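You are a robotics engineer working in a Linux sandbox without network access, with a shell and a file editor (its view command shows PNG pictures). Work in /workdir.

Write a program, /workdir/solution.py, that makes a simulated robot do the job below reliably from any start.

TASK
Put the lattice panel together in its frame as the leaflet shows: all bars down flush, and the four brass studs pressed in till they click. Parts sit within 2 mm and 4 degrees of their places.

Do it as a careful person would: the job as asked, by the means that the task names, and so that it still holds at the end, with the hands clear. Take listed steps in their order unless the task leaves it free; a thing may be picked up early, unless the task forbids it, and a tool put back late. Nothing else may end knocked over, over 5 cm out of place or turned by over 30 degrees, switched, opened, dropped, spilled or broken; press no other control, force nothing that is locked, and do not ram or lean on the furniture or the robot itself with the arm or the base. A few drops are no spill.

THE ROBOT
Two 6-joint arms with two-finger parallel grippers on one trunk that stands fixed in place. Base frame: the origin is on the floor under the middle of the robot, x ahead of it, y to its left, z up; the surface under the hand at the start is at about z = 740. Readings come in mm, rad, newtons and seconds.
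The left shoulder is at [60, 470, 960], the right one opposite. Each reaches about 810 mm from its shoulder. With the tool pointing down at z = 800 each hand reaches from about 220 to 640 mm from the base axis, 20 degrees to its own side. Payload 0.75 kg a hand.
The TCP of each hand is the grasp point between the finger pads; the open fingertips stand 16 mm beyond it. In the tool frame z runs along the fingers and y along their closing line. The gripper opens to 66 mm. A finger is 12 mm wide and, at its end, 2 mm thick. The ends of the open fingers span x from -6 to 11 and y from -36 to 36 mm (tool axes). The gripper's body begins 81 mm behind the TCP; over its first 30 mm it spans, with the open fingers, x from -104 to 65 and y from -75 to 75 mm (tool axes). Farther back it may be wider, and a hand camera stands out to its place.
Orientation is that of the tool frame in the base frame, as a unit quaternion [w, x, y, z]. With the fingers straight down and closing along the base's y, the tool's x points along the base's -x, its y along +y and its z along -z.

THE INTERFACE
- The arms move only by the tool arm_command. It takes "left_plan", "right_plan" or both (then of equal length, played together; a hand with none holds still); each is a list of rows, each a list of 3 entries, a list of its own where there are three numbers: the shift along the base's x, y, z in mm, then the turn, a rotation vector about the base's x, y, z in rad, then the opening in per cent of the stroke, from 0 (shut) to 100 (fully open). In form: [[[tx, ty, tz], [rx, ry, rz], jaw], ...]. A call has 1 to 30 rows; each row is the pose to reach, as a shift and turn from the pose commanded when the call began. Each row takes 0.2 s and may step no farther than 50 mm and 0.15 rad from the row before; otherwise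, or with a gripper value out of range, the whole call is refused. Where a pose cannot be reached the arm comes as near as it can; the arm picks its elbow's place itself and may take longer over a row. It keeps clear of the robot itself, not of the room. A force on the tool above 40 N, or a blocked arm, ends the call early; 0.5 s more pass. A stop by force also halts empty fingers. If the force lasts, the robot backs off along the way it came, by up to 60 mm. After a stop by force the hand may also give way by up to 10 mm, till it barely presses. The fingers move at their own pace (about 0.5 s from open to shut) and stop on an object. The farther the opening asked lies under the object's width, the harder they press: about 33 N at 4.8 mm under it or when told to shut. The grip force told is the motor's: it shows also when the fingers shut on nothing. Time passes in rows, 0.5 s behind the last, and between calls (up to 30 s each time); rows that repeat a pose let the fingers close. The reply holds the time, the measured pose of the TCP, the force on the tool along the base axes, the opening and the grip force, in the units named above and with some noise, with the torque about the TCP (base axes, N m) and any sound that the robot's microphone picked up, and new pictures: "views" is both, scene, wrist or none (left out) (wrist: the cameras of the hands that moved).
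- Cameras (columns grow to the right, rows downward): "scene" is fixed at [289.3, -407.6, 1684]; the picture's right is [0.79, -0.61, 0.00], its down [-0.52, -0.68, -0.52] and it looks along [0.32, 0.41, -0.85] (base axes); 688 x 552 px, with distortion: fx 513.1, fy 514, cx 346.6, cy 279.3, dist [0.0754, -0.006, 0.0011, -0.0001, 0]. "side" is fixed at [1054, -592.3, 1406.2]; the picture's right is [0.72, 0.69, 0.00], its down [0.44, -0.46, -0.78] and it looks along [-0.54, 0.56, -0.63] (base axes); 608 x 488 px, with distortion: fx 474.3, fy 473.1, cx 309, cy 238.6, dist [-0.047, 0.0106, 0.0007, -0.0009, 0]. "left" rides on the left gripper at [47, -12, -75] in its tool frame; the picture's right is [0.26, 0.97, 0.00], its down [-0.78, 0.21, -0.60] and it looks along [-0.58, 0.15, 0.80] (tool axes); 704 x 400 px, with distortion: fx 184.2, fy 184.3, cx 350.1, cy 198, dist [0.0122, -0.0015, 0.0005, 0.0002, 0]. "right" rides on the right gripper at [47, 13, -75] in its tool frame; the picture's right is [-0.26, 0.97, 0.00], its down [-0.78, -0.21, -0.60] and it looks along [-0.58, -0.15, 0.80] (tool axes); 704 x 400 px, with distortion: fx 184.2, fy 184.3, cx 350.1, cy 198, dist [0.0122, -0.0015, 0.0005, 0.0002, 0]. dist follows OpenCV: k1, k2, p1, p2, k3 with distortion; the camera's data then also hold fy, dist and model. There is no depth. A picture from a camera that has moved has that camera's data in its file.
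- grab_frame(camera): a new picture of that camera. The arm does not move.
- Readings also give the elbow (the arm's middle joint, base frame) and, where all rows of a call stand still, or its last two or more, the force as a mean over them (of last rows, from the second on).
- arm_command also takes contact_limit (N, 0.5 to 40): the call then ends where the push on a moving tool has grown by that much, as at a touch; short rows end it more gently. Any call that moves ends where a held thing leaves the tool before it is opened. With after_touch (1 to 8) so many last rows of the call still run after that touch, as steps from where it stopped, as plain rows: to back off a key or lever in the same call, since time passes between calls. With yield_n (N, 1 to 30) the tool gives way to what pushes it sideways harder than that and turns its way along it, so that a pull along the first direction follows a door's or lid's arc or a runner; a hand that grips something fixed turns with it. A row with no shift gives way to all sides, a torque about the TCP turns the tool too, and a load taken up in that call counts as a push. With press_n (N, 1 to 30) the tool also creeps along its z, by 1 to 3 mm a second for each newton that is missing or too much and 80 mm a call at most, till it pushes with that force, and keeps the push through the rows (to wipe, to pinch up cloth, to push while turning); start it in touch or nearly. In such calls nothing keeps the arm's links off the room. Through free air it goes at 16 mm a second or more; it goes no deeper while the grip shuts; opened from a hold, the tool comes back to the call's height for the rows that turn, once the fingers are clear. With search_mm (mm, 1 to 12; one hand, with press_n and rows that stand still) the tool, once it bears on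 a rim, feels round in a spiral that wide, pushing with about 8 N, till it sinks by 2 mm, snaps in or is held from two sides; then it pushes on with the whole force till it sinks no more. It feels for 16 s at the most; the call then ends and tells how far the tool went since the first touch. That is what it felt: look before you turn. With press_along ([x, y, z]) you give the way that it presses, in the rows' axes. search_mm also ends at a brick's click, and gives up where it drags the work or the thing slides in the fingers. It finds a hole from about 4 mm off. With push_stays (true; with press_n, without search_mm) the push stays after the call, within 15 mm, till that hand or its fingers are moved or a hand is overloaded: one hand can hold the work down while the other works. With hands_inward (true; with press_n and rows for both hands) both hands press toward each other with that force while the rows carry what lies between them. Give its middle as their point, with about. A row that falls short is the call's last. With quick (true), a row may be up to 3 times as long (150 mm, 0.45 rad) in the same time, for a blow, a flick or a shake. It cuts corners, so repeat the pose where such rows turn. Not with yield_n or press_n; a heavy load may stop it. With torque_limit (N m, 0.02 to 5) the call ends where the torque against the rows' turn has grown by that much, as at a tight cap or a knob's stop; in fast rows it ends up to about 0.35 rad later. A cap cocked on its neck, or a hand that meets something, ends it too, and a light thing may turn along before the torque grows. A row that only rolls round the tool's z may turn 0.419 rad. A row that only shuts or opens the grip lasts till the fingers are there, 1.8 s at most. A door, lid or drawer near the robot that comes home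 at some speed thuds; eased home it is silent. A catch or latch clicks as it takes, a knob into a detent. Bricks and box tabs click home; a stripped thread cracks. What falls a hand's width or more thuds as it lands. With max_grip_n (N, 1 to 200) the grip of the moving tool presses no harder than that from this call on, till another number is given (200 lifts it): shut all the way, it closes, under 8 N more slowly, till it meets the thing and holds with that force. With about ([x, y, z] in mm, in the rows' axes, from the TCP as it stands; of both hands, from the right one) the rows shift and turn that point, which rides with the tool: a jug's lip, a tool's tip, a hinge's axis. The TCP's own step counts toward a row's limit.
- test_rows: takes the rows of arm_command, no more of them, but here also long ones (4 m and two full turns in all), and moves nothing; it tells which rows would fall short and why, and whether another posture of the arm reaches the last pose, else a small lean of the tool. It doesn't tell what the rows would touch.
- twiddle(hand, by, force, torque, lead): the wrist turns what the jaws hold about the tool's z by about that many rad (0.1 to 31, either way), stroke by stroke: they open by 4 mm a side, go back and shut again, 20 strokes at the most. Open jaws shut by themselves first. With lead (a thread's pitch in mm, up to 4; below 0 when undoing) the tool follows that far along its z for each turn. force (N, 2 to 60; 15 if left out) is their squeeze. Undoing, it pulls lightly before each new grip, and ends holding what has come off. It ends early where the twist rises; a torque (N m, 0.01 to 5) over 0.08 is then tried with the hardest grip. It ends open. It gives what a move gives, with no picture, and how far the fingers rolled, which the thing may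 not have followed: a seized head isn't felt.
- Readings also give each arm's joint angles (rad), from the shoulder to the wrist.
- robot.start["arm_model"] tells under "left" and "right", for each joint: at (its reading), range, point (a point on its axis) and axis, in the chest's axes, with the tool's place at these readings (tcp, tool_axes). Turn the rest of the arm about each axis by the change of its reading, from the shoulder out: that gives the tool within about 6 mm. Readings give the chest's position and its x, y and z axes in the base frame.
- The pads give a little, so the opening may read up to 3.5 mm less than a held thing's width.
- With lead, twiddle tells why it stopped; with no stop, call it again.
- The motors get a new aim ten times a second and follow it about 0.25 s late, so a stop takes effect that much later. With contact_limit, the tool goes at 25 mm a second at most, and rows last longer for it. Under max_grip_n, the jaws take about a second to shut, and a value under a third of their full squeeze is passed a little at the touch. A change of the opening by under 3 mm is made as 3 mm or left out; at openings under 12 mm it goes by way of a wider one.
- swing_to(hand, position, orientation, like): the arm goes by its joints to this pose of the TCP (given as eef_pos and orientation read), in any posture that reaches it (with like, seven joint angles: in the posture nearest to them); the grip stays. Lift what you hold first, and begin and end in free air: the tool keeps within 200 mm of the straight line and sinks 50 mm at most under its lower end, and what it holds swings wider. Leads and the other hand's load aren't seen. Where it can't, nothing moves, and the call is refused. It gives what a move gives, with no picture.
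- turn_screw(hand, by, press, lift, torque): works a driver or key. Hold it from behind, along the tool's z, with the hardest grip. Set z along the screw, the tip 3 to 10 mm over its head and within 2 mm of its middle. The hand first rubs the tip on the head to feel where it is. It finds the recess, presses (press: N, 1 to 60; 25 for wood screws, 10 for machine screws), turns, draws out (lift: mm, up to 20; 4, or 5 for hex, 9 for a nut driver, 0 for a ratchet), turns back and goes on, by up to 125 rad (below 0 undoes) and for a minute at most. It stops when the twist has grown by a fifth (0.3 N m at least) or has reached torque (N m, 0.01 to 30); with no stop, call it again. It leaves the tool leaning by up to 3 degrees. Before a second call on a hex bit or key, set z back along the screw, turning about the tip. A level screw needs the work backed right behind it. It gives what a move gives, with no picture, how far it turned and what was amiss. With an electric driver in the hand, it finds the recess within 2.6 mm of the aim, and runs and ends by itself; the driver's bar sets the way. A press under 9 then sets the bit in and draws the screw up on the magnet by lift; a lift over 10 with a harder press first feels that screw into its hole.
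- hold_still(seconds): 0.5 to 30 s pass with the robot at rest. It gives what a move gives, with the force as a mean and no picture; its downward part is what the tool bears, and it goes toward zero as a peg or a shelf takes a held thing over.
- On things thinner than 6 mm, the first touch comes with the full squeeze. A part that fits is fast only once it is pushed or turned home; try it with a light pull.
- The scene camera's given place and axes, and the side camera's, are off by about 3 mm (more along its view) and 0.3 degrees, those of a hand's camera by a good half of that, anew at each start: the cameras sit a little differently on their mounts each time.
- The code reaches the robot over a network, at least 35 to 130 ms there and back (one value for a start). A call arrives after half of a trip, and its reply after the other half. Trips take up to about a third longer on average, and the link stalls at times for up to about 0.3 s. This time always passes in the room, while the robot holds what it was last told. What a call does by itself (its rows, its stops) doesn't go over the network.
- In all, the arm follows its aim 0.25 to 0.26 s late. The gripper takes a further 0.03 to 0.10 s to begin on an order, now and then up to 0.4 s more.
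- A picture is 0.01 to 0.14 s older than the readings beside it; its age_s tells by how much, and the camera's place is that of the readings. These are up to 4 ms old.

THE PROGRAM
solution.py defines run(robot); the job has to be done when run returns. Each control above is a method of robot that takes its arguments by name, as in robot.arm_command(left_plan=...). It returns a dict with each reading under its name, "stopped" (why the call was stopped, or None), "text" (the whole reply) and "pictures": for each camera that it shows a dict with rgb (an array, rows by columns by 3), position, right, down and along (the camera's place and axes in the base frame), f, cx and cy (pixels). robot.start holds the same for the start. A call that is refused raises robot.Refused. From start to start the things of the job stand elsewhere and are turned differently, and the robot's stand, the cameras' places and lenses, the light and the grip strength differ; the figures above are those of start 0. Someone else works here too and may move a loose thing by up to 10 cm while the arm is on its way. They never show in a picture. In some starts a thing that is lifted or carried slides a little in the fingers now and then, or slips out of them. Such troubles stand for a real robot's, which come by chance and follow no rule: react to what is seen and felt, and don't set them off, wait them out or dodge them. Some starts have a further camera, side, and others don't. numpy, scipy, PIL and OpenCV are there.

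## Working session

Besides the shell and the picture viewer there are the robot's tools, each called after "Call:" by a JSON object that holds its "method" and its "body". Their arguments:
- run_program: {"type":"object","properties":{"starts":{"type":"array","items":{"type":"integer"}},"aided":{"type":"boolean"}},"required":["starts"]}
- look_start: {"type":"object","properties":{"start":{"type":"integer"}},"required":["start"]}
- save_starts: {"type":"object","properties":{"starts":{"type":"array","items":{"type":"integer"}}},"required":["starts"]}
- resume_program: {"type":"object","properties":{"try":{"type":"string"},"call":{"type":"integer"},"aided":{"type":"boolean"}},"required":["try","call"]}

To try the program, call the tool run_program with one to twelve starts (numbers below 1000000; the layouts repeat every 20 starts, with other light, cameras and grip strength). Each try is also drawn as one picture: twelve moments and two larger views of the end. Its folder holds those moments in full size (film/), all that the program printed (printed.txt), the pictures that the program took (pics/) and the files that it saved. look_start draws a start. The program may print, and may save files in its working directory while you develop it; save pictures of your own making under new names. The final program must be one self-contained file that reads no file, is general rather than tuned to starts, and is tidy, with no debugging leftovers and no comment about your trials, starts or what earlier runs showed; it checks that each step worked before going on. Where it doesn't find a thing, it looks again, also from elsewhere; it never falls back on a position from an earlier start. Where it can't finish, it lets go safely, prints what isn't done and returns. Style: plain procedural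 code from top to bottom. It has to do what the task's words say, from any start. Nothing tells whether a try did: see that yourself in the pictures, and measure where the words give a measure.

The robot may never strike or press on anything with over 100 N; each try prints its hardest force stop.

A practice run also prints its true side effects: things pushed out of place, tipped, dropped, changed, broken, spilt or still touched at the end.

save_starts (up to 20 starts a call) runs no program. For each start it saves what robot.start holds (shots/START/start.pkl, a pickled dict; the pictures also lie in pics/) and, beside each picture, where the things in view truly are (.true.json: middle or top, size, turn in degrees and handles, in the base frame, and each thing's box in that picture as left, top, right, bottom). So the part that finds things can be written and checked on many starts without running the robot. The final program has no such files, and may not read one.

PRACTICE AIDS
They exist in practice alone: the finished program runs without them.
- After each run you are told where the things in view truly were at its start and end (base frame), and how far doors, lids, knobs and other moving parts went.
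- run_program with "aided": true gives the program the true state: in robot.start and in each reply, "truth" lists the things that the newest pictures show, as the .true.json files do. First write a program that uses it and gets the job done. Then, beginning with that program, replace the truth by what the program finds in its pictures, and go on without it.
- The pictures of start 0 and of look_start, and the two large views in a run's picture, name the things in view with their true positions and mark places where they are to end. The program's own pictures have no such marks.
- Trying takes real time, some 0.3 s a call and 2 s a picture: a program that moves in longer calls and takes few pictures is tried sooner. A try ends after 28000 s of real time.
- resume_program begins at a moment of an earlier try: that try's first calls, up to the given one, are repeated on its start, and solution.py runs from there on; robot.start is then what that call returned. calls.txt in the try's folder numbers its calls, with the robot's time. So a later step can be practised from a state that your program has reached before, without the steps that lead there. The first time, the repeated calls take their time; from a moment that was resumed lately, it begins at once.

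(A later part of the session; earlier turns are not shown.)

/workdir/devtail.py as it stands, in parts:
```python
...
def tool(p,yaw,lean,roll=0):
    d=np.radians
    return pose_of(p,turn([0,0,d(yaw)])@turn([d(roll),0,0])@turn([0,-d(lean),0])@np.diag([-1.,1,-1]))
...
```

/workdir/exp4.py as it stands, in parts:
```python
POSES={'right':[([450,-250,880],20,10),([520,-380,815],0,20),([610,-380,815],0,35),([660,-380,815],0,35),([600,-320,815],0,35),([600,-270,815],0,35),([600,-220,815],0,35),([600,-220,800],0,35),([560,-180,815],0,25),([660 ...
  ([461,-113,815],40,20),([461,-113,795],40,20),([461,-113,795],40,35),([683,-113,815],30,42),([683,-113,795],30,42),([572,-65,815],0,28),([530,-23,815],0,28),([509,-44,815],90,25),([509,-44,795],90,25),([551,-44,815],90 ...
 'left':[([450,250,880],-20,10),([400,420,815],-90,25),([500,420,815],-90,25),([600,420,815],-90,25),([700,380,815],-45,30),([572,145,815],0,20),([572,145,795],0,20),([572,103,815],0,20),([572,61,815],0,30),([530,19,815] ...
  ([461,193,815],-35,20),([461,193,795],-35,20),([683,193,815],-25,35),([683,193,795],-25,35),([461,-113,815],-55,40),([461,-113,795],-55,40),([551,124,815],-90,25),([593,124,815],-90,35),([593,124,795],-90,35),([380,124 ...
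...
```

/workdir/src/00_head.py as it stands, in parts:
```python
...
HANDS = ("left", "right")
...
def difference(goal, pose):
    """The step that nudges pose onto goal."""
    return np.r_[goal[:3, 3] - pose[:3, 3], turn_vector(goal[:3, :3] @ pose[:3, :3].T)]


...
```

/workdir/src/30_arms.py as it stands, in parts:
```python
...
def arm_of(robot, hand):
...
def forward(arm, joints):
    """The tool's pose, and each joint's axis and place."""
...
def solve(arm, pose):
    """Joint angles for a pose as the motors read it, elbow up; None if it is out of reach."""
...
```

```bash
cd /workdir; cat src/20_vision.py src/30_arms.py
```

```text
# ---------------------------------------------------------------- cameras and model fitting

def camera_of(picture):
    axes = np.array([picture["right"], picture["down"], picture["along"]], float).T
    rgb = cv2.GaussianBlur(picture["rgb"].astype(np.float32), (0, 0), 0.6)
    total = rgb.sum(2)
    grey = (np.ptp(rgb, axis=2) < 0.12 * total) & (total > 0.6 * np.percentile(total, 60)) & (rgb.max(2) < 245)
    table = np.median(rgb[grey], axis=0) if grey.sum() > 500 else np.full(3, 130.0)
    return {"pose": pose_of(picture["position"], Rotation.from_matrix(axes).as_matrix()),
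            "focal": np.array([picture["f"], picture.get("fy", picture["f"])]),
            "centre": np.array([picture["cx"], picture["cy"]]), "dist": picture.get("dist", np.zeros(5)),
            "image": (rgb / table).astype(np.float32), "hidden": np.zeros(rgb.shape[:2], bool)}


def project(camera, points):
    """Pixels of points that are given in the camera's own axes."""
    depth = np.maximum(points[..., 2], 1e-3)
    x, y = np.clip(points[..., 0] / depth, -2.6, 2.6), np.clip(points[..., 1] / depth, -2.6, 2.6)
    k1, k2, p1, p2, k3 = camera["dist"]
    r2 = x * x + y * y
    radial = 1 + r2 * (k1 + r2 * (k2 + r2 * k3))
    u = x * radial + 2 * p1 * x * y + p2 * (r2 + 2 * x * x)
    v = y * radial + p1 * (r2 + 2 * y * y) + 2 * p2 * x * y
    return np.stack([u, v], -1) * camera["focal"] + camera["centre"]


def in_view(camera, pixels):
    rows, columns = camera["hidden"].shape
    u, v = pixels[..., 0].round().astype(int), pixels[..., 1].round().astype(int)
    inside = (u > 2) & (u < columns - 3) & (v > 2) & (v < rows - 3)
    return inside & ~camera["hidden"][v.clip(0, rows - 1), u.clip(0, columns - 1)]


def hide(camera, points, margin):
    """Mark the outline of a convex thing as hiding what lies behind it."""
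    points = apply(inverse(camera["pose"]), points)
    points = points[points[:, 2] > 3]
    if len(points) > 2:
        mask = np.zeros(camera["hidden"].shape, np.uint8)
        outline = cv2.convexHull(project(camera, points).round().astype(np.int32))
        cv2.fillConvexPoly(mask, outline, 1)
        cv2.polylines(mask, [outline], True, 1, 2 * margin)
        camera["hidden"] |= mask > 0


def hide_fingers(camera, tool, opening):
    for piece in FINGER:
        for side in (1, -1):
            hide(camera, apply(tool, (piece + [0, opening / 2, 0]) * [1, side, 1]), 4)


def sample(image, pixels):
    pixels = pixels.astype(np.float32)
    return cv2.remap(image, pixels[..., 0], pixels[..., 1], cv2.INTER_LINEAR, borderMode=cv2.BORDER_REPLICATE)


def tone(rgb):
    """Log brightness and (weighted) redness of colours that are relative to the table's."""
    redness = (rgb[..., 0] - rgb[..., 2]) / (rgb[..., 0] + rgb[..., 2] + 0.08)
    return np.stack([np.log(rgb.mean(-1) + 0.04), 2.5 * redness], -1)


def cast(origin, rays, things):
    """For each ray: how far it gets, the thing it meets (-1: the table) and that face's normal."""
    far = np.where(rays[:, 2] < -1e-6, (TABLE_Z - origin[2]) / np.minimum(rays[:, 2], -1e-6), 1e6)
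    met, normals = np.full(len(rays), -1), np.tile(UP, (len(rays), 1))
    for index, thing in enumerate(things):
        shape, axes = SHAPES[thing["kind"]], thing["pose"][:3, :3]
        start, way = apply(inverse(thing["pose"]), origin), rays @ axes + 1e-9
        a, b = (shape["low"].min(0) - start) / way, (shape["high"].max(0) - start) / way
        near = np.flatnonzero(np.minimum(a, b).max(1).clip(0) < np.maximum(a, b).min(1))
        a, b = (shape["low"] - start) / way[near, None], (shape["high"] - start) / way[near, None]
        ray, piece = np.nonzero(np.minimum(a, b).max(2).clip(0) < np.maximum(a, b).min(2))
        ray, planes = near[ray], shape["planes"][piece]
        slope = np.einsum("nkj,nj->nk", planes[..., :3], way[ray])
        crossing = -(planes[..., :3] @ start + planes[..., 3]) / slope
        entries = np.where(slope < 0, crossing, -np.inf)
        entry = entries.max(1)
        hit = np.flatnonzero((entry > 0) & (entry < np.where(slope > 0, crossing, np.inf).min(1)) & (entry < far[ray]))
        hit = hit[np.argsort(-entry[hit])]
        far[ray[hit]], met[ray[hit]] = entry[hit], index
        normals[ray[hit]] = planes[hit, entries[hit].argmax(1), :3] @ axes.T
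    return far, met, normals


def expected_tone(things, met, normals):
    looks = np.array([LOOKS[SHAPES[t["kind"]]["look"]] for t in things] + [LOOKS["table"]])[met]
    shade = np.where(looks[:, 1] > 0.6, 0.9, 0.42 + 0.58 * normals[:, 2].clip(0) ** 1.5)
    return np.stack([np.log(looks[:, 0] * shade + 0.04), 2.5 * looks[:, 1]], -1)


def edge_points(camera, things, gap=4.0):
    """Points on the edges that the camera should see, with the change of tone across each."""
    eye, to_camera = camera["pose"][:3, 3], inverse(camera["pose"])
    found = []
    for index, thing in enumerate(things):
        if thing.get("unsure"):
            continue
        shape, placed = SHAPES[thing["kind"]], to_camera @ thing["pose"]
        points = apply(placed, shape["points"])
        facing = np.einsum("nkj,nj->nk", shape["faces"] @ placed[:3, :3].T, points) < 0
        crease = (shape["faces"][:, 0] * shape["faces"][:, 1]).sum(1) < 0.8
        keep = np.flatnonzero((points[:, 2] > 12) & ((facing[:, 0] != facing[:, 1]) | (facing[:, 0] & crease)))
        pixels = project(camera, points[keep])
        along = project(camera, points[keep] + 0.1 * shape["tangents"][keep] @ placed[:3, :3].T) - pixels
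        size = np.linalg.norm(along, axis=1) + 1e-9
        ok = in_view(camera, pixels) & (shape["lottery"][keep] * gap < 10 * size * shape["spans"][keep])
        found.append(np.c_[np.full(len(keep), index), shape["points"][keep], points[keep], along[:, ::-1] * [-1, 1] / size[:, None]][ok])
    found = np.vstack(found)
    owner, points, across = found[:, 0].astype(int), found[:, 4:7], found[:, 7:9]
    aside = np.c_[across / camera["focal"], np.zeros(len(found))] * points[:, 2:]
    rays = np.vstack([points, points - aside, points + aside]) @ camera["pose"][:3, :3].T
    far, met, normals = cast(eye, rays, things)
    tones = expected_tone(things, met, normals).reshape(3, -1, 2)
    step, met = tones[2] - tones[1], met.reshape(3, -1)
    unsure = np.array([bool(t.get("unsure")) for t in things] + [False])
    ok = (far[:len(found)] > 1 - 0.4 / np.linalg.norm(points, axis=1)) & (np.linalg.norm(step, axis=1) > 0.25)
    ok &= ((met[1] == owner) | (met[2] == owner)) & ~unsure[met[1]] & ~unsure[met[2]]
    return {"owner": owner[ok], "local": found[ok, 1:4], "across": across[ok], "step": step[ok], "tones": tones[1:, ok]}


def edge_profiles(camera, edges, pixels, reach):
    """How well each pixel across each edge point looks like that edge, and where its steepest spot is."""
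    offsets = np.arange(-reach - 3, reach + 4)
    across = edges["across"][:, None]
    line = pixels[:, None] + offsets[None, :, None] * across
    rgb = sum(sample(camera["image"], line + k * across[..., ::-1] * [-1, 1]) for k in (-1, 0, 1)) / 3
    slope = np.linalg.norm(rgb[:, 2:] - rgb[:, :-2], axis=2)
    before, here, after = slope[:, 1:-3], slope[:, 2:-2], slope[:, 3:-1]
    tones = tone(rgb)
    change = (tones[:, 5:-1] + tones[:, 4:-2] - tones[:, 2:-4] - tones[:, 1:-5]) / 2
    size = np.linalg.norm(change, axis=2) + 1e-6
    wanted = np.linalg.norm(edges["step"], axis=1)[:, None]
    agreement = np.einsum("nsj,nj->ns", change, edges["step"]) / size / wanted
    score = ((agreement - 0.3) / 0.5).clip(0, 1) * (size / (0.45 * wanted)).clip(0, 1) ** 2
    score *= (here >= before) & (here > after) & in_view(camera, line[:, 3:-3])
    exact = offsets[3:-3] + 0.5 * (after - before) / np.maximum(2 * here - before - after, 1e-6)
    return score, exact


def edge_pixels(camera, things, edges):
    poses = np.array([t["pose"] for t in things])[edges["owner"]]
    arms = np.einsum("nij,nj->ni", poses[:, :3, :3], edges["local"])
    points = apply(inverse(camera["pose"]), arms + poses[:, :3, 3])
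    return project(camera, points), points, arms


def fit(camera, things, spread, reaches=(14, 10, 7, 5, 3, 2, 2)):
    """Move the camera and the things till their edges lie on the picture's.

    spread is a 6 x k matrix whose columns are the likely errors of the camera's pose; a thing's own
    "spread" is the same for it, and a thing that is "held" rides with the camera. Each thing gets
    "seen" (edge points in view) and "match" (the share of them that the picture bears out).
    """
    movers = [camera] + things
    bases = [spread] + [t.get("spread", np.zeros((6, 0))) for t in things]
    first = np.cumsum([0] + [b.shape[1] for b in bases])
    held = np.array([bool(t.get("held")) for t in things])
    state, stiffness = np.zeros(first[-1]), np.eye(first[-1])
    for reach in reaches:
        edges = edge_points(camera, things, 4.0 if reach < 6 else 7.0)
        owner = edges["owner"]
        if len(owner) == 0:
            break
        start = edge_pixels(camera, things, edges)[0]
        score, exact = edge_profiles(camera, edges, start, reach + 1)
        for width in np.array([0.7, 0.5, 0.35, 0.3]) * reach:
            pixels, points, arms = edge_pixels(camera, things, edges)
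            misses = exact - ((pixels - start) * edges["across"]).sum(1)[:, None]
            weights = score * np.exp(-0.5 * (misses / width) ** 2)
            rows, best = np.arange(len(owner)), weights.argmax(1)
            miss, weight = misses[rows, best], weights[rows, best] / (2.0 * width) ** 2
            pull = edges["across"] * camera["focal"] / points[:, 2:]
            pull = np.c_[pull, -(pull * points[:, :2]).sum(1) / points[:, 2]] @ camera["pose"][:3, :3].T
            rays = points @ camera["pose"][:3, :3].T
            jacobian = np.zeros((len(owner), first[-1]))
            jacobian[:, :first[1]] = -(np.c_[pull, np.cross(rays, pull)] * ~held[owner, None]) @ spread
            for index in range(len(things)):
                mine = owner == index
                jacobian[mine, first[index + 1]:first[index + 2]] = np.c_[pull[mine], np.cross(arms[mine], pull[mine])] @ bases[index + 1]
            stiffness = jacobian.T @ (jacobian * weight[:, None]) + np.eye(first[-1])
            change = np.linalg.solve(stiffness, jacobian.T @ (weight * miss) - state)
            state += change
            before = inverse(camera["pose"])
            for mover, basis, a, b in zip(movers, bases, first, first[1:]):
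                if mover.get("held"):
                    mover["pose"] = camera["pose"] @ before @ mover["pose"]
                mover["pose"] = nudged(mover["pose"], basis @ change[a:b])
    covariance = np.linalg.inv(stiffness)
    good = np.zeros(0, bool) if len(owner) == 0 else (np.abs(miss) < 1.0) & (score[rows, best] > 0.3)
    for index, (mover, basis, a, b) in enumerate(zip(movers, bases, first, first[1:])):
        mine = (owner == index - 1) if index else np.ones(len(owner), bool)
        mover["seen"], mover["match"] = int(mine.sum()), good[mine].sum() / max(mine.sum(), 1)
        mover["doubt"] = basis @ covariance[a:b, a:b] @ basis.T


def best_steps(camera, things, mover, spread, count=3):
    """Nudges of the camera or of one thing, out of many within the spread, that suit the picture best."""
    edges = edge_points(camera, things, 6.0)
    mine = np.flatnonzero([mover is things[i] or (mover is camera and not things[i].get("held")) for i in edges["owner"]])
    if len(mine) < 8:
        return [np.zeros(6)]
    edges = {key: edges[key][mine[::1 + len(mine) // 260]] for key in ("owner", "local", "across", "step")}
    _, points, arms = edge_pixels(camera, things, edges)
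    axes, dice = camera["pose"][:3, :3], np.random.default_rng(0)
    levers = points @ axes.T if mover is camera else arms
    tones, wanted = tone(camera["image"]), edges["step"] / (edges["step"] ** 2).sum(1)[:, None]
    tries = dice.normal(size=(2400, spread.shape[1]))
    for blur, scatter in ((2.5, 0.3), (2.0, 0.15), (1.3, 0.07), (1.0, 0.0)):
        steps = tries @ spread.T * (-1 if mover is camera else 1)
        moved = points + (steps[:, None, :3] + np.cross(steps[:, None, 3:], levers)) @ axes
        pixels, soft = project(camera, moved), cv2.GaussianBlur(tones, (0, 0), blur)
        change = sample(soft, pixels + 1.3 * blur * edges["across"]) - sample(soft, pixels - 1.3 * blur * edges["across"])
        scores = np.where(in_view(camera, pixels), (change * wanted).sum(2).clip(-0.2, 0.6), 0.1).mean(1)
        tries = tries[np.argsort(0.002 * (tries ** 2).sum(1) - scores)]
        if scatter:
            tries = np.repeat(tries[:50], 20, axis=0) + scatter * dice.normal(size=(1000, spread.shape[1]))
    chosen = [tries[0]]
    for candidate in tries[:500]:
        if len(chosen) < count and min(length(candidate - c) for c in chosen) > 0.8:
            chosen.append(candidate)
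    return [spread @ c for c in chosen]


# ---------------------------------------------------------------- the arms

STROKE = 66.0
FRICTION = np.array([4.5, 12.0, 7.0, 2.0, 2.0, 4.0]) * 1e-3    # how far an aim must lead its joint to move it
SAG = np.array([0.0, 5.0, 3.2, 2.0, 2.0, 0.0]) * 1e-5         # rad for each mm of lever


def arm_of(robot, hand):
    model, chest = robot.start["arm_model"][hand], np.array(robot.start["chest position"])
    used = np.flatnonzero(np.any(model["axis"], axis=1))
    axes = np.array(model["axis"])[used]
    arm = {"robot": robot, "hand": hand, "side": 1 if hand == "left" else -1, "used": used,
           "at": np.array(model["at"])[used], "range": np.array(model["range"])[used],
           "axes": axes / np.linalg.norm(axes, axis=1)[:, None], "points": np.array(model["point"])[used] + chest,
           "tool": pose_of(model["tcp"] + chest, Rotation.from_matrix(np.transpose(model["tool_axes"])).as_matrix()),
           "opening": STROKE, "lag": np.zeros(6), "error": np.zeros(6), "errors": [], "held": None}
    arm["aim"], arm["joints"] = arm["at"].copy(), arm["at"].copy()
    take_reading(arm, robot.start)
    return arm


def forward(arm, joints):
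    """The tool's pose, and each joint's axis and place."""
    pose, axes, places = np.eye(4), np.zeros((6, 3)), np.zeros((6, 3))
    for i, spin in enumerate(turn(arm["axes"] * (joints - arm["at"])[:, None])):
        point = arm["points"][i]
        axes[i], places[i] = pose[:3, :3] @ arm["axes"][i], apply(pose, point)
        pose = pose @ pose_of(point - spin @ point, spin)
    return pose @ arm["tool"], axes, places


def jacobian_of(arm, joints):
    pose, axes, places = forward(arm, joints)
    return pose, np.vstack([np.cross(axes, pose[:3, 3] - places).T, axes.T])


def solve(arm, pose):
    """Joint angles for a pose as the motors read it, elbow up; None if it is out of reach."""
    shoulder, elbow, wrist = arm["points"][[1, 2, 4]]
    upper, lower = length(elbow - shoulder), length(wrist - elbow)
    ray = pose[:3, 3] - pose[:3, 2] * length(arm["tool"][:3, 3] - wrist) - shoulder
    if not 200 < length(ray) < upper + lower - 2:
        return None
    joints = arm["at"].copy()
    for i, span in enumerate((wrist - shoulder, ray)):
        sign, reach = 2 * i - 1, length(span)
        rise = np.arcsin(span[2] / reach) + np.arccos((upper ** 2 + reach ** 2 - lower ** 2) / (2 * upper * reach))
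        bend = np.arccos((reach ** 2 - upper ** 2 - lower ** 2) / (2 * upper * lower))
        joints[:3] += sign * np.array([np.arctan2(span[1], span[0]) * arm["axes"][0, 2], -rise, bend])
    joints[3:] = 0
    rest = forward(arm, joints)[0][:3, :3].T @ pose[:3, :3]
    joints[3:] = np.arctan2(rest[1, 2], rest[0, 2]), np.arccos(rest[2, 2].clip(-1, 1)), np.arctan2(rest[2, 1], -rest[2, 0])
    for _ in range(2):
        reached, jacobian = jacobian_of(arm, joints)
        joints += np.linalg.solve(jacobian.T @ jacobian + 1e-6 * np.eye(6), jacobian.T @ difference(pose, reached))
    inside = np.all((joints > arm["range"][:, 0] + 0.04) & (joints < arm["range"][:, 1] - 0.04))
    return joints if inside else None


def sag(arm, joints):
    """How far each joint comes to rest beyond its aim."""
    pose, axes, places = forward(arm, joints)
    weight_at = 0.75 * places[4] + 0.25 * pose[:3, 3]
    return -SAG * np.cross(axes, weight_at - places)[:, 2] + arm["lag"]


def take_reading(arm, reply):
    w, x, y, z = reply[arm["hand"] + "_orientation"]
    arm["read"] = pose_of(reply[arm["hand"] + "_eef_pos"], Rotation.from_quat([x, y, z, w]).as_matrix())
    joints = np.array(reply[arm["hand"] + "_joint angles"])[arm["used"]]
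    pose, jacobian = jacobian_of(arm, joints)
    weights = np.array([3.0, 3.0, 3.0, 800.0, 800.0, 800.0])
    jacobian = jacobian * weights[:, None]
    arm["joints"] = joints + np.linalg.solve(jacobian.T @ jacobian + 1e6 * np.eye(6), jacobian.T @ (weights * difference(arm["read"], pose)))
    arm["gap"], arm["reply"] = reply[arm["hand"] + "_opening"], reply


def tool_pose(arm):
    """Where the tool truly is: the reading, put right by what its camera last saw."""
    return nudged(arm["read"], arm["error"])


def send(arm, aims, opening=None, **options):
    """Play joint aims, one a row."""
    start = forward(arm, arm["aim"])[0]
    arm["opening"] = arm["opening"] if opening is None else opening
    steps = [difference(forward(arm, aim)[0], start) for aim in aims]
    rows = [[s[:3].tolist(), s[3:].tolist(), 100 * arm["opening"] / STROKE] for s in steps]
    reply = arm["robot"].arm_command(**{arm["hand"] + "_plan": rows}, **options)
    take_reading(arm, reply)
    arm["aim"] = arm["joints"] - sag(arm, arm["joints"]) if reply["stopped"] else aims[-1].copy()
    return reply


def drive(arm, path, speed=40.0, opening=None):
    """Take the joints along a path, leading each by its friction, and end with that lead taken off."""
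    aims, here = [], arm["joints"]
    for goal in path:
        way = goal - here
        marks = [forward(arm, here + way * s)[0] for s in np.linspace(0, 1, 5)]
        step = 4 * np.max([np.abs(difference(a, b)) for a, b in zip(marks, marks[1:])], axis=0)
        count = int(np.ceil(max(length(step[:3]) / speed, length(step[3:]) / 0.125, 0.01)))
        lead = FRICTION * (way / (0.25 * FRICTION)).clip(-1, 1)
        aims += [here + way * (k + 1) / count for k in range(count)]
        aims[-count:] = [q - sag(arm, q) + lead for q in aims[-count:]]
        here = goal
    aims += [aims[-1], here - sag(arm, here)]
    for first in range(0, len(aims), 30):
        reply = send(arm, aims[first:first + 30], opening)
        if reply["stopped"]:
            break
    return reply
```

```bash
cd /workdir; cat dev.py devtail.py exp4.py; cat mont.py crop.py
```

```text
import glob,pickle,json,sys,time
for _f in sorted(glob.glob('/workdir/src/[0-8]*.py')): exec(compile(open(_f).read(),_f,'exec'))
np.set_printoptions(linewidth=200,suppress=True,precision=2)
def truth_things(L):
    out=[]
    for t in L:
        k={'long teak bar':'long','short ash bar':'short','brass stud':'stud','lattice frame':'frame'}.get(t['name'])
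        if k:
            c=list(t['centre']); 
            if k=='stud': c[2]+=14-HEAD_HEIGHT
            out.append(dict(kind=k,pose=flat_pose(*c,np.radians(t['yaw']))))
    return out
def overlay(camera,things,sc=2,gap=3.0):
    im=np.clip(camera['image']*140,0,255)[:,:,::-1].astype(np.uint8).copy()
    im[camera['hidden']]//=2; im[camera['hidden'],0]+=40
    im=cv2.resize(im,None,fx=sc,fy=sc,interpolation=cv2.INTER_CUBIC)
    e=edge_points(camera,things,gap)
    if len(e['owner']):
        px=edge_pixels(camera,things,e)[0]; s,x=edge_profiles(camera,e,px,2)
        ok=((s>.3)&(np.abs(x)<1)).any(1)
        for p,o in zip(px,ok):
            cv2.circle(im,tuple((((p+.5)*sc-.5)*8).round().astype(int).tolist()),6,(0,255,0) if o else (255,0,255),-1,cv2.LINE_AA,3)
    return im
def all_truth(s):
    th={}
    for f in glob.glob(f'/workdir/shots/{s}/pics/*.true.json'):
        for t in json.load(open(f))['things']: th[(t['name'],tuple(t['centre']))]=t
    th[('lattice frame',(572.,40.,752.))]=dict(name='lattice frame',centre=[572,40,752],yaw=-90)
    return truth_things([th[k] for k in sorted(th)])
def plots(panels,path,cols=2,W=800,H=300):
    C=[(200,0,0),(0,0,220),(0,150,0),(0,0,0),(200,0,200),(0,160,200)];ims=[]
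    for title,series in panels:
        im=np.full((H,W,3),255,np.uint8)
        series=[(np.arange(len(s)),np.asarray(s)) if not isinstance(s,tuple) else (np.asarray(s[0]),np.asarray(s[1])) for s in series]
        X=np.concatenate([s[0] for s in series]);Y=np.concatenate([s[1] for s in series])
        fx=lambda x:50+(x-X.min())/(np.ptp(X)+1e-9)*(W-60); fy=lambda y:H-20-(y-Y.min())/(np.ptp(Y)+1e-9)*(H-40)
        for y in np.linspace(Y.min(),Y.max(),5): cv2.line(im,(50,int(fy(y))),(W,int(fy(y))),(220,)*3);cv2.putText(im,'%.1f'%y,(0,int(fy(y))),0,.4,(0,0,0))
        for x in np.linspace(X.min(),X.max(),5): cv2.putText(im,'%.1f'%x,(int(fx(x))-25,H-4),0,.4,(0,0,0))
        for (x,y),c in zip(series,C*5):
            P=np.c_[fx(x),fy(y)].round().astype(np.int32);cv2.polylines(im,[P],False,c,1,cv2.LINE_AA)
            for p in P:cv2.circle(im,tuple(p.tolist()),2,c,-1)
        cv2.putText(im,title,(60,14),0,.5,(0,0,0));ims.append(im)
    while len(ims)%cols:ims.append(ims[0]*0)
    cv2.imwrite(path,np.vstack([np.hstack(ims[i:i+cols]) for i in range(0,len(ims),cols)]))
import pickle as _pickle, time as _time
np.set_printoptions(linewidth=220,suppress=True,precision=2)
def tr(*a):
    with open('trace.txt','a') as f: print(*a,file=f)
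class Rec:
    def __init__(s,robot): s.r=robot;s.start=robot.start;s.Refused=robot.Refused;s.log=[];s.tag=''
    def __getattr__(s,n):
        def f(**k):
            r=getattr(s.r,n)(**k);s.log.append(dict(call=n,args=k,r=r,tag=s.tag));return r
        return f
    def save(s): _pickle.dump(dict(start=s.start,log=s.log),open('log.pkl','wb'))
def tool(p,yaw,lean,roll=0):
    d=np.radians
    return pose_of(p,turn([0,0,d(yaw)])@turn([d(roll),0,0])@turn([0,-d(lean),0])@np.diag([-1.,1,-1]))
def truth_things(L):
    out=[]
    for t in L:
        k={'long teak bar':'long','short ash bar':'short','brass stud':'stud','lattice frame':'frame'}.get(t['name'])
        if k:
            c=list(t['centre']); 
            if k=='stud': c[2]+=14-HEAD_HEIGHT
            out.append(dict(kind=k,pose=flat_pose(*c,np.radians(t['yaw']))))
    return out
POSES={'right':[([450,-250,880],20,10),([520,-380,815],0,20),([610,-380,815],0,35),([660,-380,815],0,35),([600,-320,815],0,35),([600,-270,815],0,35),([600,-220,815],0,35),([600,-220,800],0,35),([560,-180,815],0,25),([660,-180,815],0,35),
  ([461,-113,815],40,20),([461,-113,795],40,20),([461,-113,795],40,35),([683,-113,815],30,42),([683,-113,795],30,42),([572,-65,815],0,28),([530,-23,815],0,28),([509,-44,815],90,25),([509,-44,795],90,25),([551,-44,815],90,38),([551,-44,795],90,38),([380,-44,815],90,30),([400,-300,900],0,0)],
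 'left':[([450,250,880],-20,10),([400,420,815],-90,25),([500,420,815],-90,25),([600,420,815],-90,25),([700,380,815],-45,30),([572,145,815],0,20),([572,145,795],0,20),([572,103,815],0,20),([572,61,815],0,30),([530,19,815],0,30),([530,19,795],0,30),
  ([461,193,815],-35,20),([461,193,795],-35,20),([683,193,815],-25,35),([683,193,795],-25,35),([461,-113,815],-55,40),([461,-113,795],-55,40),([551,124,815],-90,25),([593,124,815],-90,35),([593,124,795],-90,35),([380,124,815],-90,30),([400,300,900],0,0)]}
def run(robot):
    robot=Rec(robot)
    try:
        for h in ('right','left'):
            a=arm_of(robot,h)
            for p in POSES[h]:
                T=tool(*p);q=solve(a,T)
                if q is None: tr('unreachable',p);continue
                robot.tag='go';drive(a,[q],opening=14)
                tr(h,p,'q',q,'dq',((a['joints']-q)*1000).round(),difference(a['read'],T)[:3],a['reply'][h+'_contact_force'])
                robot.log[-1].update(goal=q,aim=a['aim'].copy())
                robot.tag='look';robot.grab_frame(camera=h);robot.log[-1].update(read=a['read'],joints=a['joints'],h=h)
    finally: robot.save()
import sys,cv2,numpy as np
# mont.py out scale cols files...
out,sc,cols=sys.argv[1],float(sys.argv[2]),int(sys.argv[3])
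ims=[cv2.imread(f) for f in sys.argv[4:]]
H=max(i.shape[0] for i in ims);W=max(i.shape[1] for i in ims)
L=[]
for f,i in zip(sys.argv[4:],ims):
    c=np.zeros((H,W,3),np.uint8);c[:i.shape[0],:i.shape[1]]=i
    c=cv2.resize(c,None,fx=sc,fy=sc,interpolation=cv2.INTER_CUBIC if sc>1 else cv2.INTER_AREA)
    cv2.putText(c,f.split('/')[-1][:-4],(4,c.shape[0]-6),0,.5,(0,255,255),1);L.append(c)
while len(L)%cols:L.append(np.zeros_like(L[0]))
cv2.imwrite(out,np.vstack([np.hstack(L[i:i+cols]) for i in range(0,len(L),cols)]))
import sys,cv2,numpy as np
# crop.py out scale cols gamma file:x0,y0,w,h ...
out,sc,cols,g=sys.argv[1],float(sys.argv[2]),int(sys.argv[3]),float(sys.argv[4]);L=[]
for a in sys.argv[5:]:
    f,b=a.split(':');x,y,w,h=map(int,b.split(','))
    i=cv2.imread(f)[y:y+h,x:x+w];c=np.zeros((h,w,3),np.uint8);c[:i.shape[0],:i.shape[1]]=i
    c=(255*(c/255.)**g).astype(np.uint8)
    L.append(cv2.resize(c,None,fx=sc,fy=sc,interpolation=cv2.INTER_CUBIC))
while len(L)%cols:L.append(np.zeros_like(L[0]))
cv2.imwrite(out,np.vstack([np.hstack(L[i:i+cols]) for i in range(0,len(L),cols)]))
```

```bash
cd /workdir; python - <<'E'
import re
s=open('src/30_arms.py').read()
s=s.replace("""np.arctan2(rest[2, 1], -rest[2, 0])
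""","""np.arctan2(rest[2, 1], -rest[2, 0])
    joints[[3, 5]] *= arm["axes"][0, 2]
""")
open('src/30_arms.py','w').write(s)
E
cat > t1.py <<'E'
exec(open('dev.py').read())
class R: start=pickle.load(open('shots/15/start.pkl','rb'))
src=open('devtail.py').read();exec(src);exec(open('exp4.py').read())
for h in HANDS:
    a=arm_of(R,h);print(a['axes'].round(2),a['at'],a['range'])
    for p in POSES[h]:
        T=tool(*p);q=solve(a,T)
        print(h,p,q, None if q is None else np.abs(difference(forward(a,q)[0],T)).max())
E
python t1.py
```

```text
[[ 0.    0.   -1.  ]
 [ 0.78  0.63  0.  ]
 [ 0.78  0.63  0.  ]
 [-0.63  0.78 -0.05]
 [ 0.78  0.63 -0.  ]
 [ 0.01 -0.02  1.  ]] [0.89 0.22 1.3  0.   1.64 0.89] [[-3.05  3.05]
 [-1.82  1.22]
 [ 0.03  3.11]
 [-3.05  3.05]
 [-1.83  2.2 ]
 [-3.05  3.05]]
left ([450, 250, 880], -20, 10) [ 0.53  0.33  1.76 -0.04  0.88  0.2 ] 2.3987922759260982e-11
left ([400, 420, 815], -90, 25) [-0.1   0.32  2.13  0.6   0.84 -2.11] 3.54702933691442e-11
left ([500, 420, 815], -90, 25) [-0.08  0.55  1.7   0.52  1.   -1.96] 1.2505552149377763e-11
left ([600, 420, 815], -90, 25) [-0.06  0.85  1.12  0.46  1.24 -1.8 ] 8.526512829121202e-12
left ([700, 380, 815], -45, 30) [ 0.03  0.99  0.88  0.44  0.92 -0.96] 1.9269918993813917e-10
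left ([572, 145, 815], 0, 20) [ 0.63  0.88  1.05 -0.25  0.95  0.75] 9.43600753089413e-11
left ([572, 145, 795], 0, 20) [ 0.63  0.91  1.06 -0.26  0.91  0.76] 8.424194675171748e-11
left ([572, 103, 815], 0, 20) [ 0.69  1.    0.81 -0.25  1.07  0.78] 4.5338310883380473e-10
left ([572, 61, 815], 0, 30) [ 0.78  1.04  0.77 -0.43  0.99  0.96] 5.54564394406043e-10
left ([530, 19, 815], 0, 30) [ 0.88  1.06  0.73 -0.46  1.05  1.06] 6.740492608514614e-10
left ([530, 19, 795], 0, 30) [ 0.88  1.09  0.74 -0.47  1.01  1.08] 6.18229023530148e-10
left ([461, 193, 815], -35, 20) [ 0.6   0.48  1.8   0.01  0.51 -0.01] 3.888089850079268e-11
left ([461, 193, 795], -35, 20) [ 0.6   0.52  1.81  0.01  0.46 -0.01] 4.695266397902742e-11
left ([683, 193, 815], -25, 35) [ 0.41  0.99  0.91  0.02  0.63 -0.04] 2.077626959362533e-10
left ([683, 193, 795], -25, 35) [ 0.41  1.02  0.91  0.02  0.6  -0.04] 2.0597212824213784e-10
left ([461, -113, 815], -55, 40) [ 0.97  1.07  0.79 -0.01  0.59  0.02] 4.2018655221909285e-10
left ([461, -113, 795], -55, 40) [ 0.97  1.1   0.79 -0.01  0.55  0.02] 3.9665337681071833e-10
left ([551, 124, 815], -90, 25) [ 0.49  0.91  1.    0.44  1.06 -1.27] 4.8203219193965197e-11
left ([593, 124, 815], -90, 35) [ 0.41  1.06  0.77  0.62  1.13 -1.38] 3.0661340133519843e-10
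left ([593, 124, 795], -90, 35) [ 0.41  1.09  0.77  0.63  1.1  -1.41] 2.829665390891023e-10
left ([380, 124, 815], -90, 30) [ 0.66  0.48  1.87  0.78  0.6  -1.53] 2.3305801732931286e-12
left ([400, 300, 900], 0, 0) [0.46 0.19 1.87 0.   1.07 0.46] 4.75210981676355e-11
[[ 0.    0.    1.  ]
 [-0.78  0.62  0.  ]
 [-0.78  0.62  0.  ]
 [ 0.62  0.78 -0.09]
 [-0.78  0.62  0.  ]
 [-0.02 -0.02 -1.  ]] [0.9  0.24 1.42 0.   1.5  0.89] [[-3.05  3.05]
 [-1.82  1.22]
 [ 0.03  3.11]
 [-3.05  3.05]
 [-1.83  2.2 ]
 [-3.05  3.05]]
right ([450, -250, 880], 20, 10) [ 0.53  0.33  1.76 -0.04  0.88  0.2 ] 4.092726157978177e-12
right ([520, -380, 815], 0, 20) [ 0.23  0.44  1.88 -0.16  0.49  0.36] 6.480149750132114e-12
right ([610, -380, 815], 0, 35) [ 0.2   0.6   1.69 -0.43  0.28  0.58] 1.693933882052079e-11
right ([660, -380, 815], 0, 35) [ 0.18  0.73  1.43 -0.27  0.4   0.4 ] 1.0345502232667059e-11
right ([600, -320, 815], 0, 35) [ 0.34  0.61  1.66 -0.59  0.35  0.85] 2.2509993868879974e-11
right ([600, -270, 815], 0, 35) [ 0.44  0.66  1.56 -0.62  0.43  0.95] 2.1941559680271894e-11
right ([600, -220, 815], 0, 35) [ 0.53  0.73  1.43 -0.62  0.53  1.  ] 2.1032064978498966e-11
right ([600, -220, 800], 0, 35) [ 0.53  0.76  1.43 -0.65  0.5   1.04] 2.262368070660159e-11
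right ([560, -180, 815], 0, 25) [ 0.61  0.73  1.35 -0.37  0.73  0.85] 2.2737367544323206e-11
right ([660, -180, 815], 0, 35) [ 0.54  0.98  0.93 -0.45  0.75  0.79] 3.6493474908638746e-11
right ([461, -113, 815], 40, 20) [ 0.73  0.61  1.56 -0.02  0.62  0.05] 2.3021584638627246e-12
right ([461, -113, 795], 40, 20) [ 0.73  0.65  1.57 -0.02  0.58  0.05] 2.6147972675971687e-12
right ([461, -113, 795], 40, 35) [ 0.74  0.59  1.79 -0.14  0.15  0.17] 4.787806897407943e-12
right ([683, -113, 815], 30, 42) [ 0.52  1.1   0.73  0.    0.58 -0.01] 8.72546479513403e-12
right ([683, -113, 795], 30, 42) [ 0.52  1.14  0.73  0.01  0.54 -0.01] 7.787548383930698e-12
right ([572, -65, 815], 0, 28) [ 0.77  1.05  0.75 -0.39  1.02  0.92] 1.3210410543251783e-10
right ([530, -23, 815], 0, 28) [ 0.87  1.06  0.72 -0.42  1.07  1.02] 1.6939338820520788e-10
right ([509, -44, 815], 90, 25) [ 0.65  0.95  0.93  0.4   1.03 -1.09] 3.865352482534945e-12
right ([509, -44, 795], 90, 25) [ 0.65  0.98  0.94  0.41  0.99 -1.11] 4.433786671143025e-12
right ([551, -44, 815], 90, 38) [ 0.55  1.05  0.81  0.67  1.01 -1.31] 1.318767317570746e-11
right ([551, -44, 795], 90, 38) [ 0.55  1.08  0.82  0.68  0.98 -1.33] 1.5006662579253316e-11
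right ([380, -44, 815], 90, 30) [ 0.8   0.61  1.62  0.64  0.62 -1.25] 5.4569682106375694e-12
right ([400, -300, 900], 0, 0) [0.46 0.19 1.87 0.   1.07 0.46] 1.4551915228366852e-11
```

```bash
cd /workdir; cat src/[0-3]*.py devtail.py exp4.py > solution.py
```

```text
(no output)
```

Call:
{"method": "run_program", "body": {"starts": [15,3], "aided": true}}

```text
start 15: the program ran to its end; ended at 90 s after 90 calls; force stops 0; side effects: none; picture: runs/007_start15/film.png
truly, at the start (base frame, mm): long teak bar middle [679.0, -187.0, 752.0], turned -3.0 degrees; long teak bar middle [589.0, -235.0, 752.0], turned -2.0 degrees; long teak bar middle [612.0, -274.0, 752.0], turned 0.0 degrees; long teak bar middle [598.0, -328.0, 752.0], turned 2.0 degrees; short ash bar middle [382.0, 284.0, 752.0], turned -81.0 degrees; short ash bar middle [521.0, 402.0, 752.0], turned -97.0 degrees; short ash bar middle [571.0, 374.0, 752.0], turned -93.0 degrees; short ash bar middle [613.0, 365.0, 752.0], turned -86.0 degrees; short ash bar middle [658.0, 374.0, 752.0], turned -89.0 degrees; short ash bar middle [711.0, 399.0, 752.0], turned -90.0 degrees; brass stud middle [509.0, -380.0, 758.0], turned -90.0 degrees; brass stud middle [561.0, -380.0, 758.0], turned -90.0 degrees; brass stud middle [613.0, -380.0, 758.0], turned -90.0 degrees; brass stud middle [665.0, -380.0, 758.0], turned -90.0 degrees; lattice frame middle [572.0, 40.0, 752.0], turned -90.0 degrees
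truly, at the end (base frame, mm): long teak bar middle [679.0, -187.0, 752.0], turned -3.0 degrees; long teak bar middle [589.0, -235.0, 752.0], turned -2.0 degrees; long teak bar middle [612.0, -274.0, 752.0], turned 0.0 degrees; long teak bar middle [598.0, -328.0, 752.0], turned 2.0 degrees; short ash bar middle [382.0, 284.0, 752.0], turned -81.0 degrees; short ash bar middle [521.0, 402.0, 752.0], turned -97.0 degrees; short ash bar middle [571.0, 374.0, 752.0], turned -93.0 degrees; short ash bar middle [613.0, 365.0, 752.0], turned -86.0 degrees; short ash bar middle [658.0, 374.0, 752.0], turned -89.0 degrees; short ash bar middle [711.0, 399.0, 752.0], turned -90.0 degrees; brass stud middle [509.0, -380.0, 758.0], turned -90.0 degrees; brass stud middle [561.0, -380.0, 758.0], turned -90.0 degrees; brass stud middle [613.0, -380.0, 758.0], turned -90.0 degrees; brass stud middle [665.0, -380.0, 758.0], turned -90.0 degrees; lattice frame middle [572.0, 40.0, 752.0], turned -90.0 degrees; tool tray middle [395.0, -700.0, 757.0], turned -90.0 degrees

start 3: the program ran to its end; ended at 89 s after 90 calls; force stops 0; side effects: none; picture: runs/007_start3/film.png
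truly, at the start (base frame, mm): long teak bar middle [604.0, -181.0, 752.0], turned -3.0 degrees; long teak bar middle [585.0, -221.0, 752.0], turned 1.0 degrees; long teak bar middle [586.0, -265.0, 752.0], turned 0.0 degrees; long teak bar middle [620.0, -320.0, 752.0], turned 3.0 degrees; short ash bar middle [448.0, 380.0, 752.0], turned -77.0 degrees; short ash bar middle [533.0, 420.0, 752.0], turned -89.0 degrees; short ash bar middle [576.0, 347.0, 752.0], turned -91.0 degrees; short ash bar middle [612.0, 369.0, 752.0], turned -90.0 degrees; short ash bar middle [649.0, 353.0, 752.0], turned -93.0 degrees; short ash bar middle [702.0, 376.0, 752.0], turned -89.0 degrees; brass stud middle [509.0, -380.0, 758.0], turned -90.0 degrees; brass stud middle [561.0, -380.0, 758.0], turned -90.0 degrees; brass stud middle [613.0, -380.0, 758.0], turned -90.0 degrees; brass stud middle [665.0, -380.0, 758.0], turned -90.0 degrees; lattice frame middle [572.0, 40.0, 752.0], turned -90.0 degrees
truly, at the end (base frame, mm): long teak bar middle [562.0, -168.0, 752.0], turned -4.0 degrees; long teak bar middle [585.0, -221.0, 752.0], turned 1.0 degrees; long teak bar middle [586.0, -265.0, 752.0], turned 0.0 degrees; long teak bar middle [620.0, -320.0, 752.0], turned 3.0 degrees; short ash bar middle [448.0, 380.0, 752.0], turned -77.0 degrees; short ash bar middle [533.0, 420.0, 752.0], turned -89.0 degrees; short ash bar middle [576.0, 347.0, 752.0], turned -91.0 degrees; short ash bar middle [612.0, 369.0, 752.0], turned -90.0 degrees; short ash bar middle [649.0, 353.0, 752.0], turned -93.0 degrees; short ash bar middle [702.0, 376.0, 752.0], turned -89.0 degrees; brass stud middle [509.0, -380.0, 758.0], turned -90.0 degrees; brass stud middle [561.0, -380.0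, 758.0], turned -90.0 degrees; brass stud middle [613.0, -380.0, 758.0], turned -90.0 degrees; brass stud middle [665.0, -380.0, 758.0], turned -90.0 degrees; lattice frame middle [572.0, 40.0, 752.0], turned -90.0 degrees; tool tray middle [395.0, -700.0, 757.0], turned -90.0 degrees
```

```bash
cd /workdir; ls runs; cat runs/*start15/trace.txt | tail -50
```

```text
002_start1
003_start0
004_start0
005_start1
006_start2
007_start15
007_start3
right ([450, -250, 880], 20, 10) q [ 0.53  0.33  1.76 -0.04  0.88  0.2 ] dq [ -5. -21.  -8.  17.   4. -12.] [ 2.7  2.  11.6] [3.5, 1.4, 0.8]
right ([520, -380, 815], 0, 20) q [ 0.23  0.44  1.88 -0.16  0.49  0.36] dq [ -6. -24.   6.  37.  -8. -35.] [1.7 1.4 9.6] [2.6, 1.0, -0.6]
right ([610, -380, 815], 0, 35) q [ 0.2   0.6   1.69 -0.43  0.28  0.58] dq [ -1. -31.  11.  63.  -6. -68.] [-0.4  3.2 13.1] [-1.0, -1.3, 0.2]
right ([660, -380, 815], 0, 35) q [ 0.18  0.73  1.43 -0.27  0.4   0.4 ] dq [ -6. -27.  12.  49.  -7. -52.] [ 0.1  0.5 11.7] [-4.6, -1.3, 0.1]
right ([600, -320, 815], 0, 35) q [ 0.34  0.61  1.66 -0.59  0.35  0.85] dq [ -2. -19.   6.  28. -17. -27.] [1.5 2.8 9.1] [0.3, 0.4, -0.9]
right ([600, -270, 815], 0, 35) q [ 0.44  0.66  1.56 -0.62  0.43  0.95] dq [  1. -28.  14.   9.  -9.  -7.] [-0.5  2.  11.5] [-3.1, -1.9, 0.2]
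right ([600, -220, 815], 0, 35) q [ 0.53  0.73  1.43 -0.62  0.53  1.  ] dq [  3. -27.  15.   9. -13. -10.] [-1.5  3.5 10.9] [-5.2, -2.0, -1.2]
right ([600, -220, 800], 0, 35) q [ 0.53  0.76  1.43 -0.65  0.5   1.04] dq [ -1. -31.  14.  11. -11. -13.] [ 0.6  2.  13.6] [-2.1, -2.2, 0.1]
right ([560, -180, 815], 0, 25) q [ 0.61  0.73  1.35 -0.37  0.73  0.85] dq [  8. -11.  22.   7. -11.  -4.] [-6.2  2.8 -0.5] [-0.5, 1.1, -5.0]
right ([660, -180, 815], 0, 35) q [ 0.54  0.98  0.93 -0.45  0.75  0.79] dq [ -0. -39.  26.   3. -13.  -3.] [ 0.2  1.2 17.1] [-8.4, -4.7, 0.6]
right ([461, -113, 815], 40, 20) q [ 0.73  0.61  1.56 -0.02  0.62  0.05] dq [ -4. -15.  -6.  28.   7. -28.] [1.4 3.  9.7] [2.4, 1.3, -1.9]
right ([461, -113, 795], 40, 20) q [ 0.73  0.65  1.57 -0.02  0.58  0.05] dq [ -4. -23.  -2.  33.   7. -32.] [ 1.3  3.2 12.8] [2.7, 2.5, -0.4]
right ([461, -113, 795], 40, 35) q [ 0.74  0.59  1.79 -0.14  0.15  0.17] dq [  -8.  -16.   -2.  161.    4. -167.] [1.2 2.1 8.7] [2.5, 1.8, -1.9]
right ([683, -113, 815], 30, 42) q [ 0.52  1.1   0.73  0.    0.58 -0.01] dq [ -8. -35.  14.  39.   2. -43.] [ 1.8 -0.3 19. ] [-13.0, -7.5, 1.3]
right ([683, -113, 795], 30, 42) q [ 0.52  1.14  0.73  0.01  0.54 -0.01] dq [ -7. -21.   4.  37.   3. -34.] [ 2.2 -0.2 13.1] [-11.6, -6.2, 1.8]
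right ([572, -65, 815], 0, 28) q [ 0.77  1.05  0.75 -0.39  1.02  0.92] dq [  3. -18.  23.   2. -21.  -5.] [-1.3  2.9  4.7] [-3.2, -3.2, -1.5]
right ([530, -23, 815], 0, 28) q [ 0.87  1.06  0.72 -0.42  1.07  1.02] dq [  6. -33.  39.  -3. -28.   0.] [-2.8  3.7  8.8] [-3.9, -4.4, -1.0]
right ([509, -44, 815], 90, 25) q [ 0.65  0.95  0.93  0.4   1.03 -1.09] dq [ -7.  -1. -24.  16.  33.  -7.] [1.  0.1 8.6] [0.7, 0.9, -0.5]
right ([509, -44, 795], 90, 25) q [ 0.65  0.98  0.94  0.41  0.99 -1.11] dq [ -7. -13. -18.  16.  33. -11.] [ 1.3  0.6 13.6] [-3.2, -1.8, 0.7]
right ([551, -44, 815], 90, 38) q [ 0.55  1.05  0.81  0.67  1.01 -1.31] dq [ -9. -11. -24.   8.  39.   8.] [ 2.2 -1.4 15.3] [-7.0, -4.7, 0.0]
right ([551, -44, 795], 90, 38) q [ 0.55  1.08  0.82  0.68  0.98 -1.33] dq [ -7.  -7. -25.  10.  38.   5.] [ 1.4  0.2 12.8] [8.6, 4.9, -0.9]
right ([380, -44, 815], 90, 30) q [ 0.8   0.61  1.62  0.64  0.62 -1.25] dq [ -6. -14. -17.   8.  41.  -6.] [ 0.2  2.2 11.6] [3.4, 4.0, -1.7]
right ([400, -300, 900], 0, 0) q [0.46 0.19 1.87 0.   1.07 0.46] dq [ -0. -29.  -2.  15.   4.  -9.] [ 0.1  2.9 11.7] [2.1, 1.5, -0.6]
left ([450, 250, 880], -20, 10) q [ 0.53  0.33  1.76 -0.04  0.88  0.2 ] dq [ -6. -20.  -5.  22.   6. -17.] [ 1.4 -1.7 10. ] [-0.3, 0.9, -0.4]
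left ([400, 420, 815], -90, 25) q [-0.1   0.32  2.13  0.6   0.84 -2.11] dq [ -5.  -3. -17. -16.  49.  22.] [-1.7  0.   5.6] [0.2, -0.9, -4.1]
left ([500, 420, 815], -90, 25) q [-0.08  0.55  1.7   0.52  1.   -1.96] dq [-11. -11. -21.  -2.  47.   5.] [ 0.7  2.5 10.9] [2.5, 1.1, -0.6]
left ([600, 420, 815], -90, 25) q [-0.06  0.85  1.12  0.46  1.24 -1.8 ] dq [ -7.  -3. -46.   4.  60.  10.] [ 2.7  1.8 16.1] [-10.3, -0.7, 1.4]
left ([700, 380, 815], -45, 30) q [ 0.03  0.99  0.88  0.44  0.92 -0.96] dq [-11. -15. -13.  22.  37. -20.] [ 0.1  1.8 14. ] [-9.2, -0.5, 0.1]
left ([572, 145, 815], 0, 20) q [ 0.63  0.88  1.05 -0.25  0.95  0.75] dq [  5. -29.  25.   8. -15.  -9.] [-3.2 -3.4  9. ] [-4.6, 2.8, 0.3]
left ([572, 145, 795], 0, 20) q [ 0.63  0.91  1.06 -0.26  0.91  0.76] dq [ -1. -34.  22.   3. -22.  -6.] [ 2.  -1.9 14.3] [4.5, -3.8, 0.6]
left ([572, 103, 815], 0, 20) q [ 0.69  1.    0.81 -0.25  1.07  0.78] dq [  0. -36.  18.   9. -16. -10.] [ 1.3 -3.6 16.7] [0.7, 0.0, 1.0]
left ([572, 61, 815], 0, 30) q [ 0.78  1.04  0.77 -0.43  0.99  0.96] dq [  4. -30.  18.   7. -19.  -8.] [-1.  -6.1 13.9] [-2.7, 2.8, 0.6]
left ([530, 19, 815], 0, 30) q [ 0.88  1.06  0.73 -0.46  1.05  1.06] dq [  5. -29.  21.  -0. -20.   0.] [-1.3 -5.5 12.4] [3.7, -4.9, 0.0]
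left ([530, 19, 795], 0, 30) q [ 0.88  1.09  0.74 -0.47  1.01  1.08] dq [ -2. -47.  37.  -4. -28.   3.] [ 2.4 -2.1 19.1] [-0.2, 0.5, 0.7]
left ([461, 193, 815], -35, 20) q [ 0.6   0.48  1.8   0.01  0.51 -0.01] dq [-10. -13.  -4.  39.   7. -40.] [ 2.2 -0.2  7.2] [1.8, -1.0, -2.3]
left ([461, 193, 795], -35, 20) q [ 0.6   0.52  1.81  0.01  0.46 -0.01] dq [ -8. -26.   5.  46.   6. -45.] [ 1.2 -0.6 10.7] [1.7, 0.7, 0.5]
left ([683, 193, 815], -25, 35) q [ 0.41  0.99  0.91  0.02  0.63 -0.04] dq [-12. -35.  24.  38.  -5. -37.] [ 1.2  3.7 15.5] [-9.1, 3.8, 0.8]
left ([683, 193, 795], -25, 35) q [ 0.41  1.02  0.91  0.02  0.6  -0.04] dq [-12. -38.  21.  37.  -6. -36.] [ 2.8  3.2 18.5] [-3.7, 2.9, 1.7]
left ([461, -113, 815], -55, 40) q [ 0.97  1.07  0.79 -0.01  0.59  0.02] dq [ -3. -25.  12.  42.  -8. -38.] [-1.4 -3.  13.5] [-1.0, 1.0, 0.0]
left ([461, -113, 795], -55, 40) q [ 0.97  1.1   0.79 -0.01  0.55  0.02] dq [ -3. -28.  13.  44.  -7. -40.] [-0.9 -3.4 15.8] [3.1, -5.2, -0.3]
left ([551, 124, 815], -90, 25) q [ 0.49  0.91  1.    0.44  1.06 -1.27] dq [-12. -11. -12.  14.  40.  -4.] [ 0.5  3.6 10.8] [-5.0, 3.2, -1.3]
left ([593, 124, 815], -90, 35) q [ 0.41  1.06  0.77  0.62  1.13 -1.38] dq [-10.  -9. -35.   3.  48.   9.] [ 2.8  3.1 16.9] [-6.0, 2.6, 0.7]
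left ([593, 124, 795], -90, 35) q [ 0.41  1.09  0.77  0.63  1.1  -1.41] dq [ -7. -17. -14.  13.  34.   0.] [ 0.8  0.3 16.1] [2.2, -0.5, 0.6]
left ([380, 124, 815], -90, 30) q [ 0.66  0.48  1.87  0.78  0.6  -1.53] dq [ -6.   1. -19.   4.  35.  -5.] [ 0.9 -2.5  4.8] [4.7, -3.4, -2.9]
left ([400, 300, 900], 0, 0) q [0.46 0.19 1.87 0.   1.07 0.46] dq [ -1. -29.   6.  15.  -2. -10.] [-1.  -2.   9.5] [-1.1, -0.8, -1.1]
```

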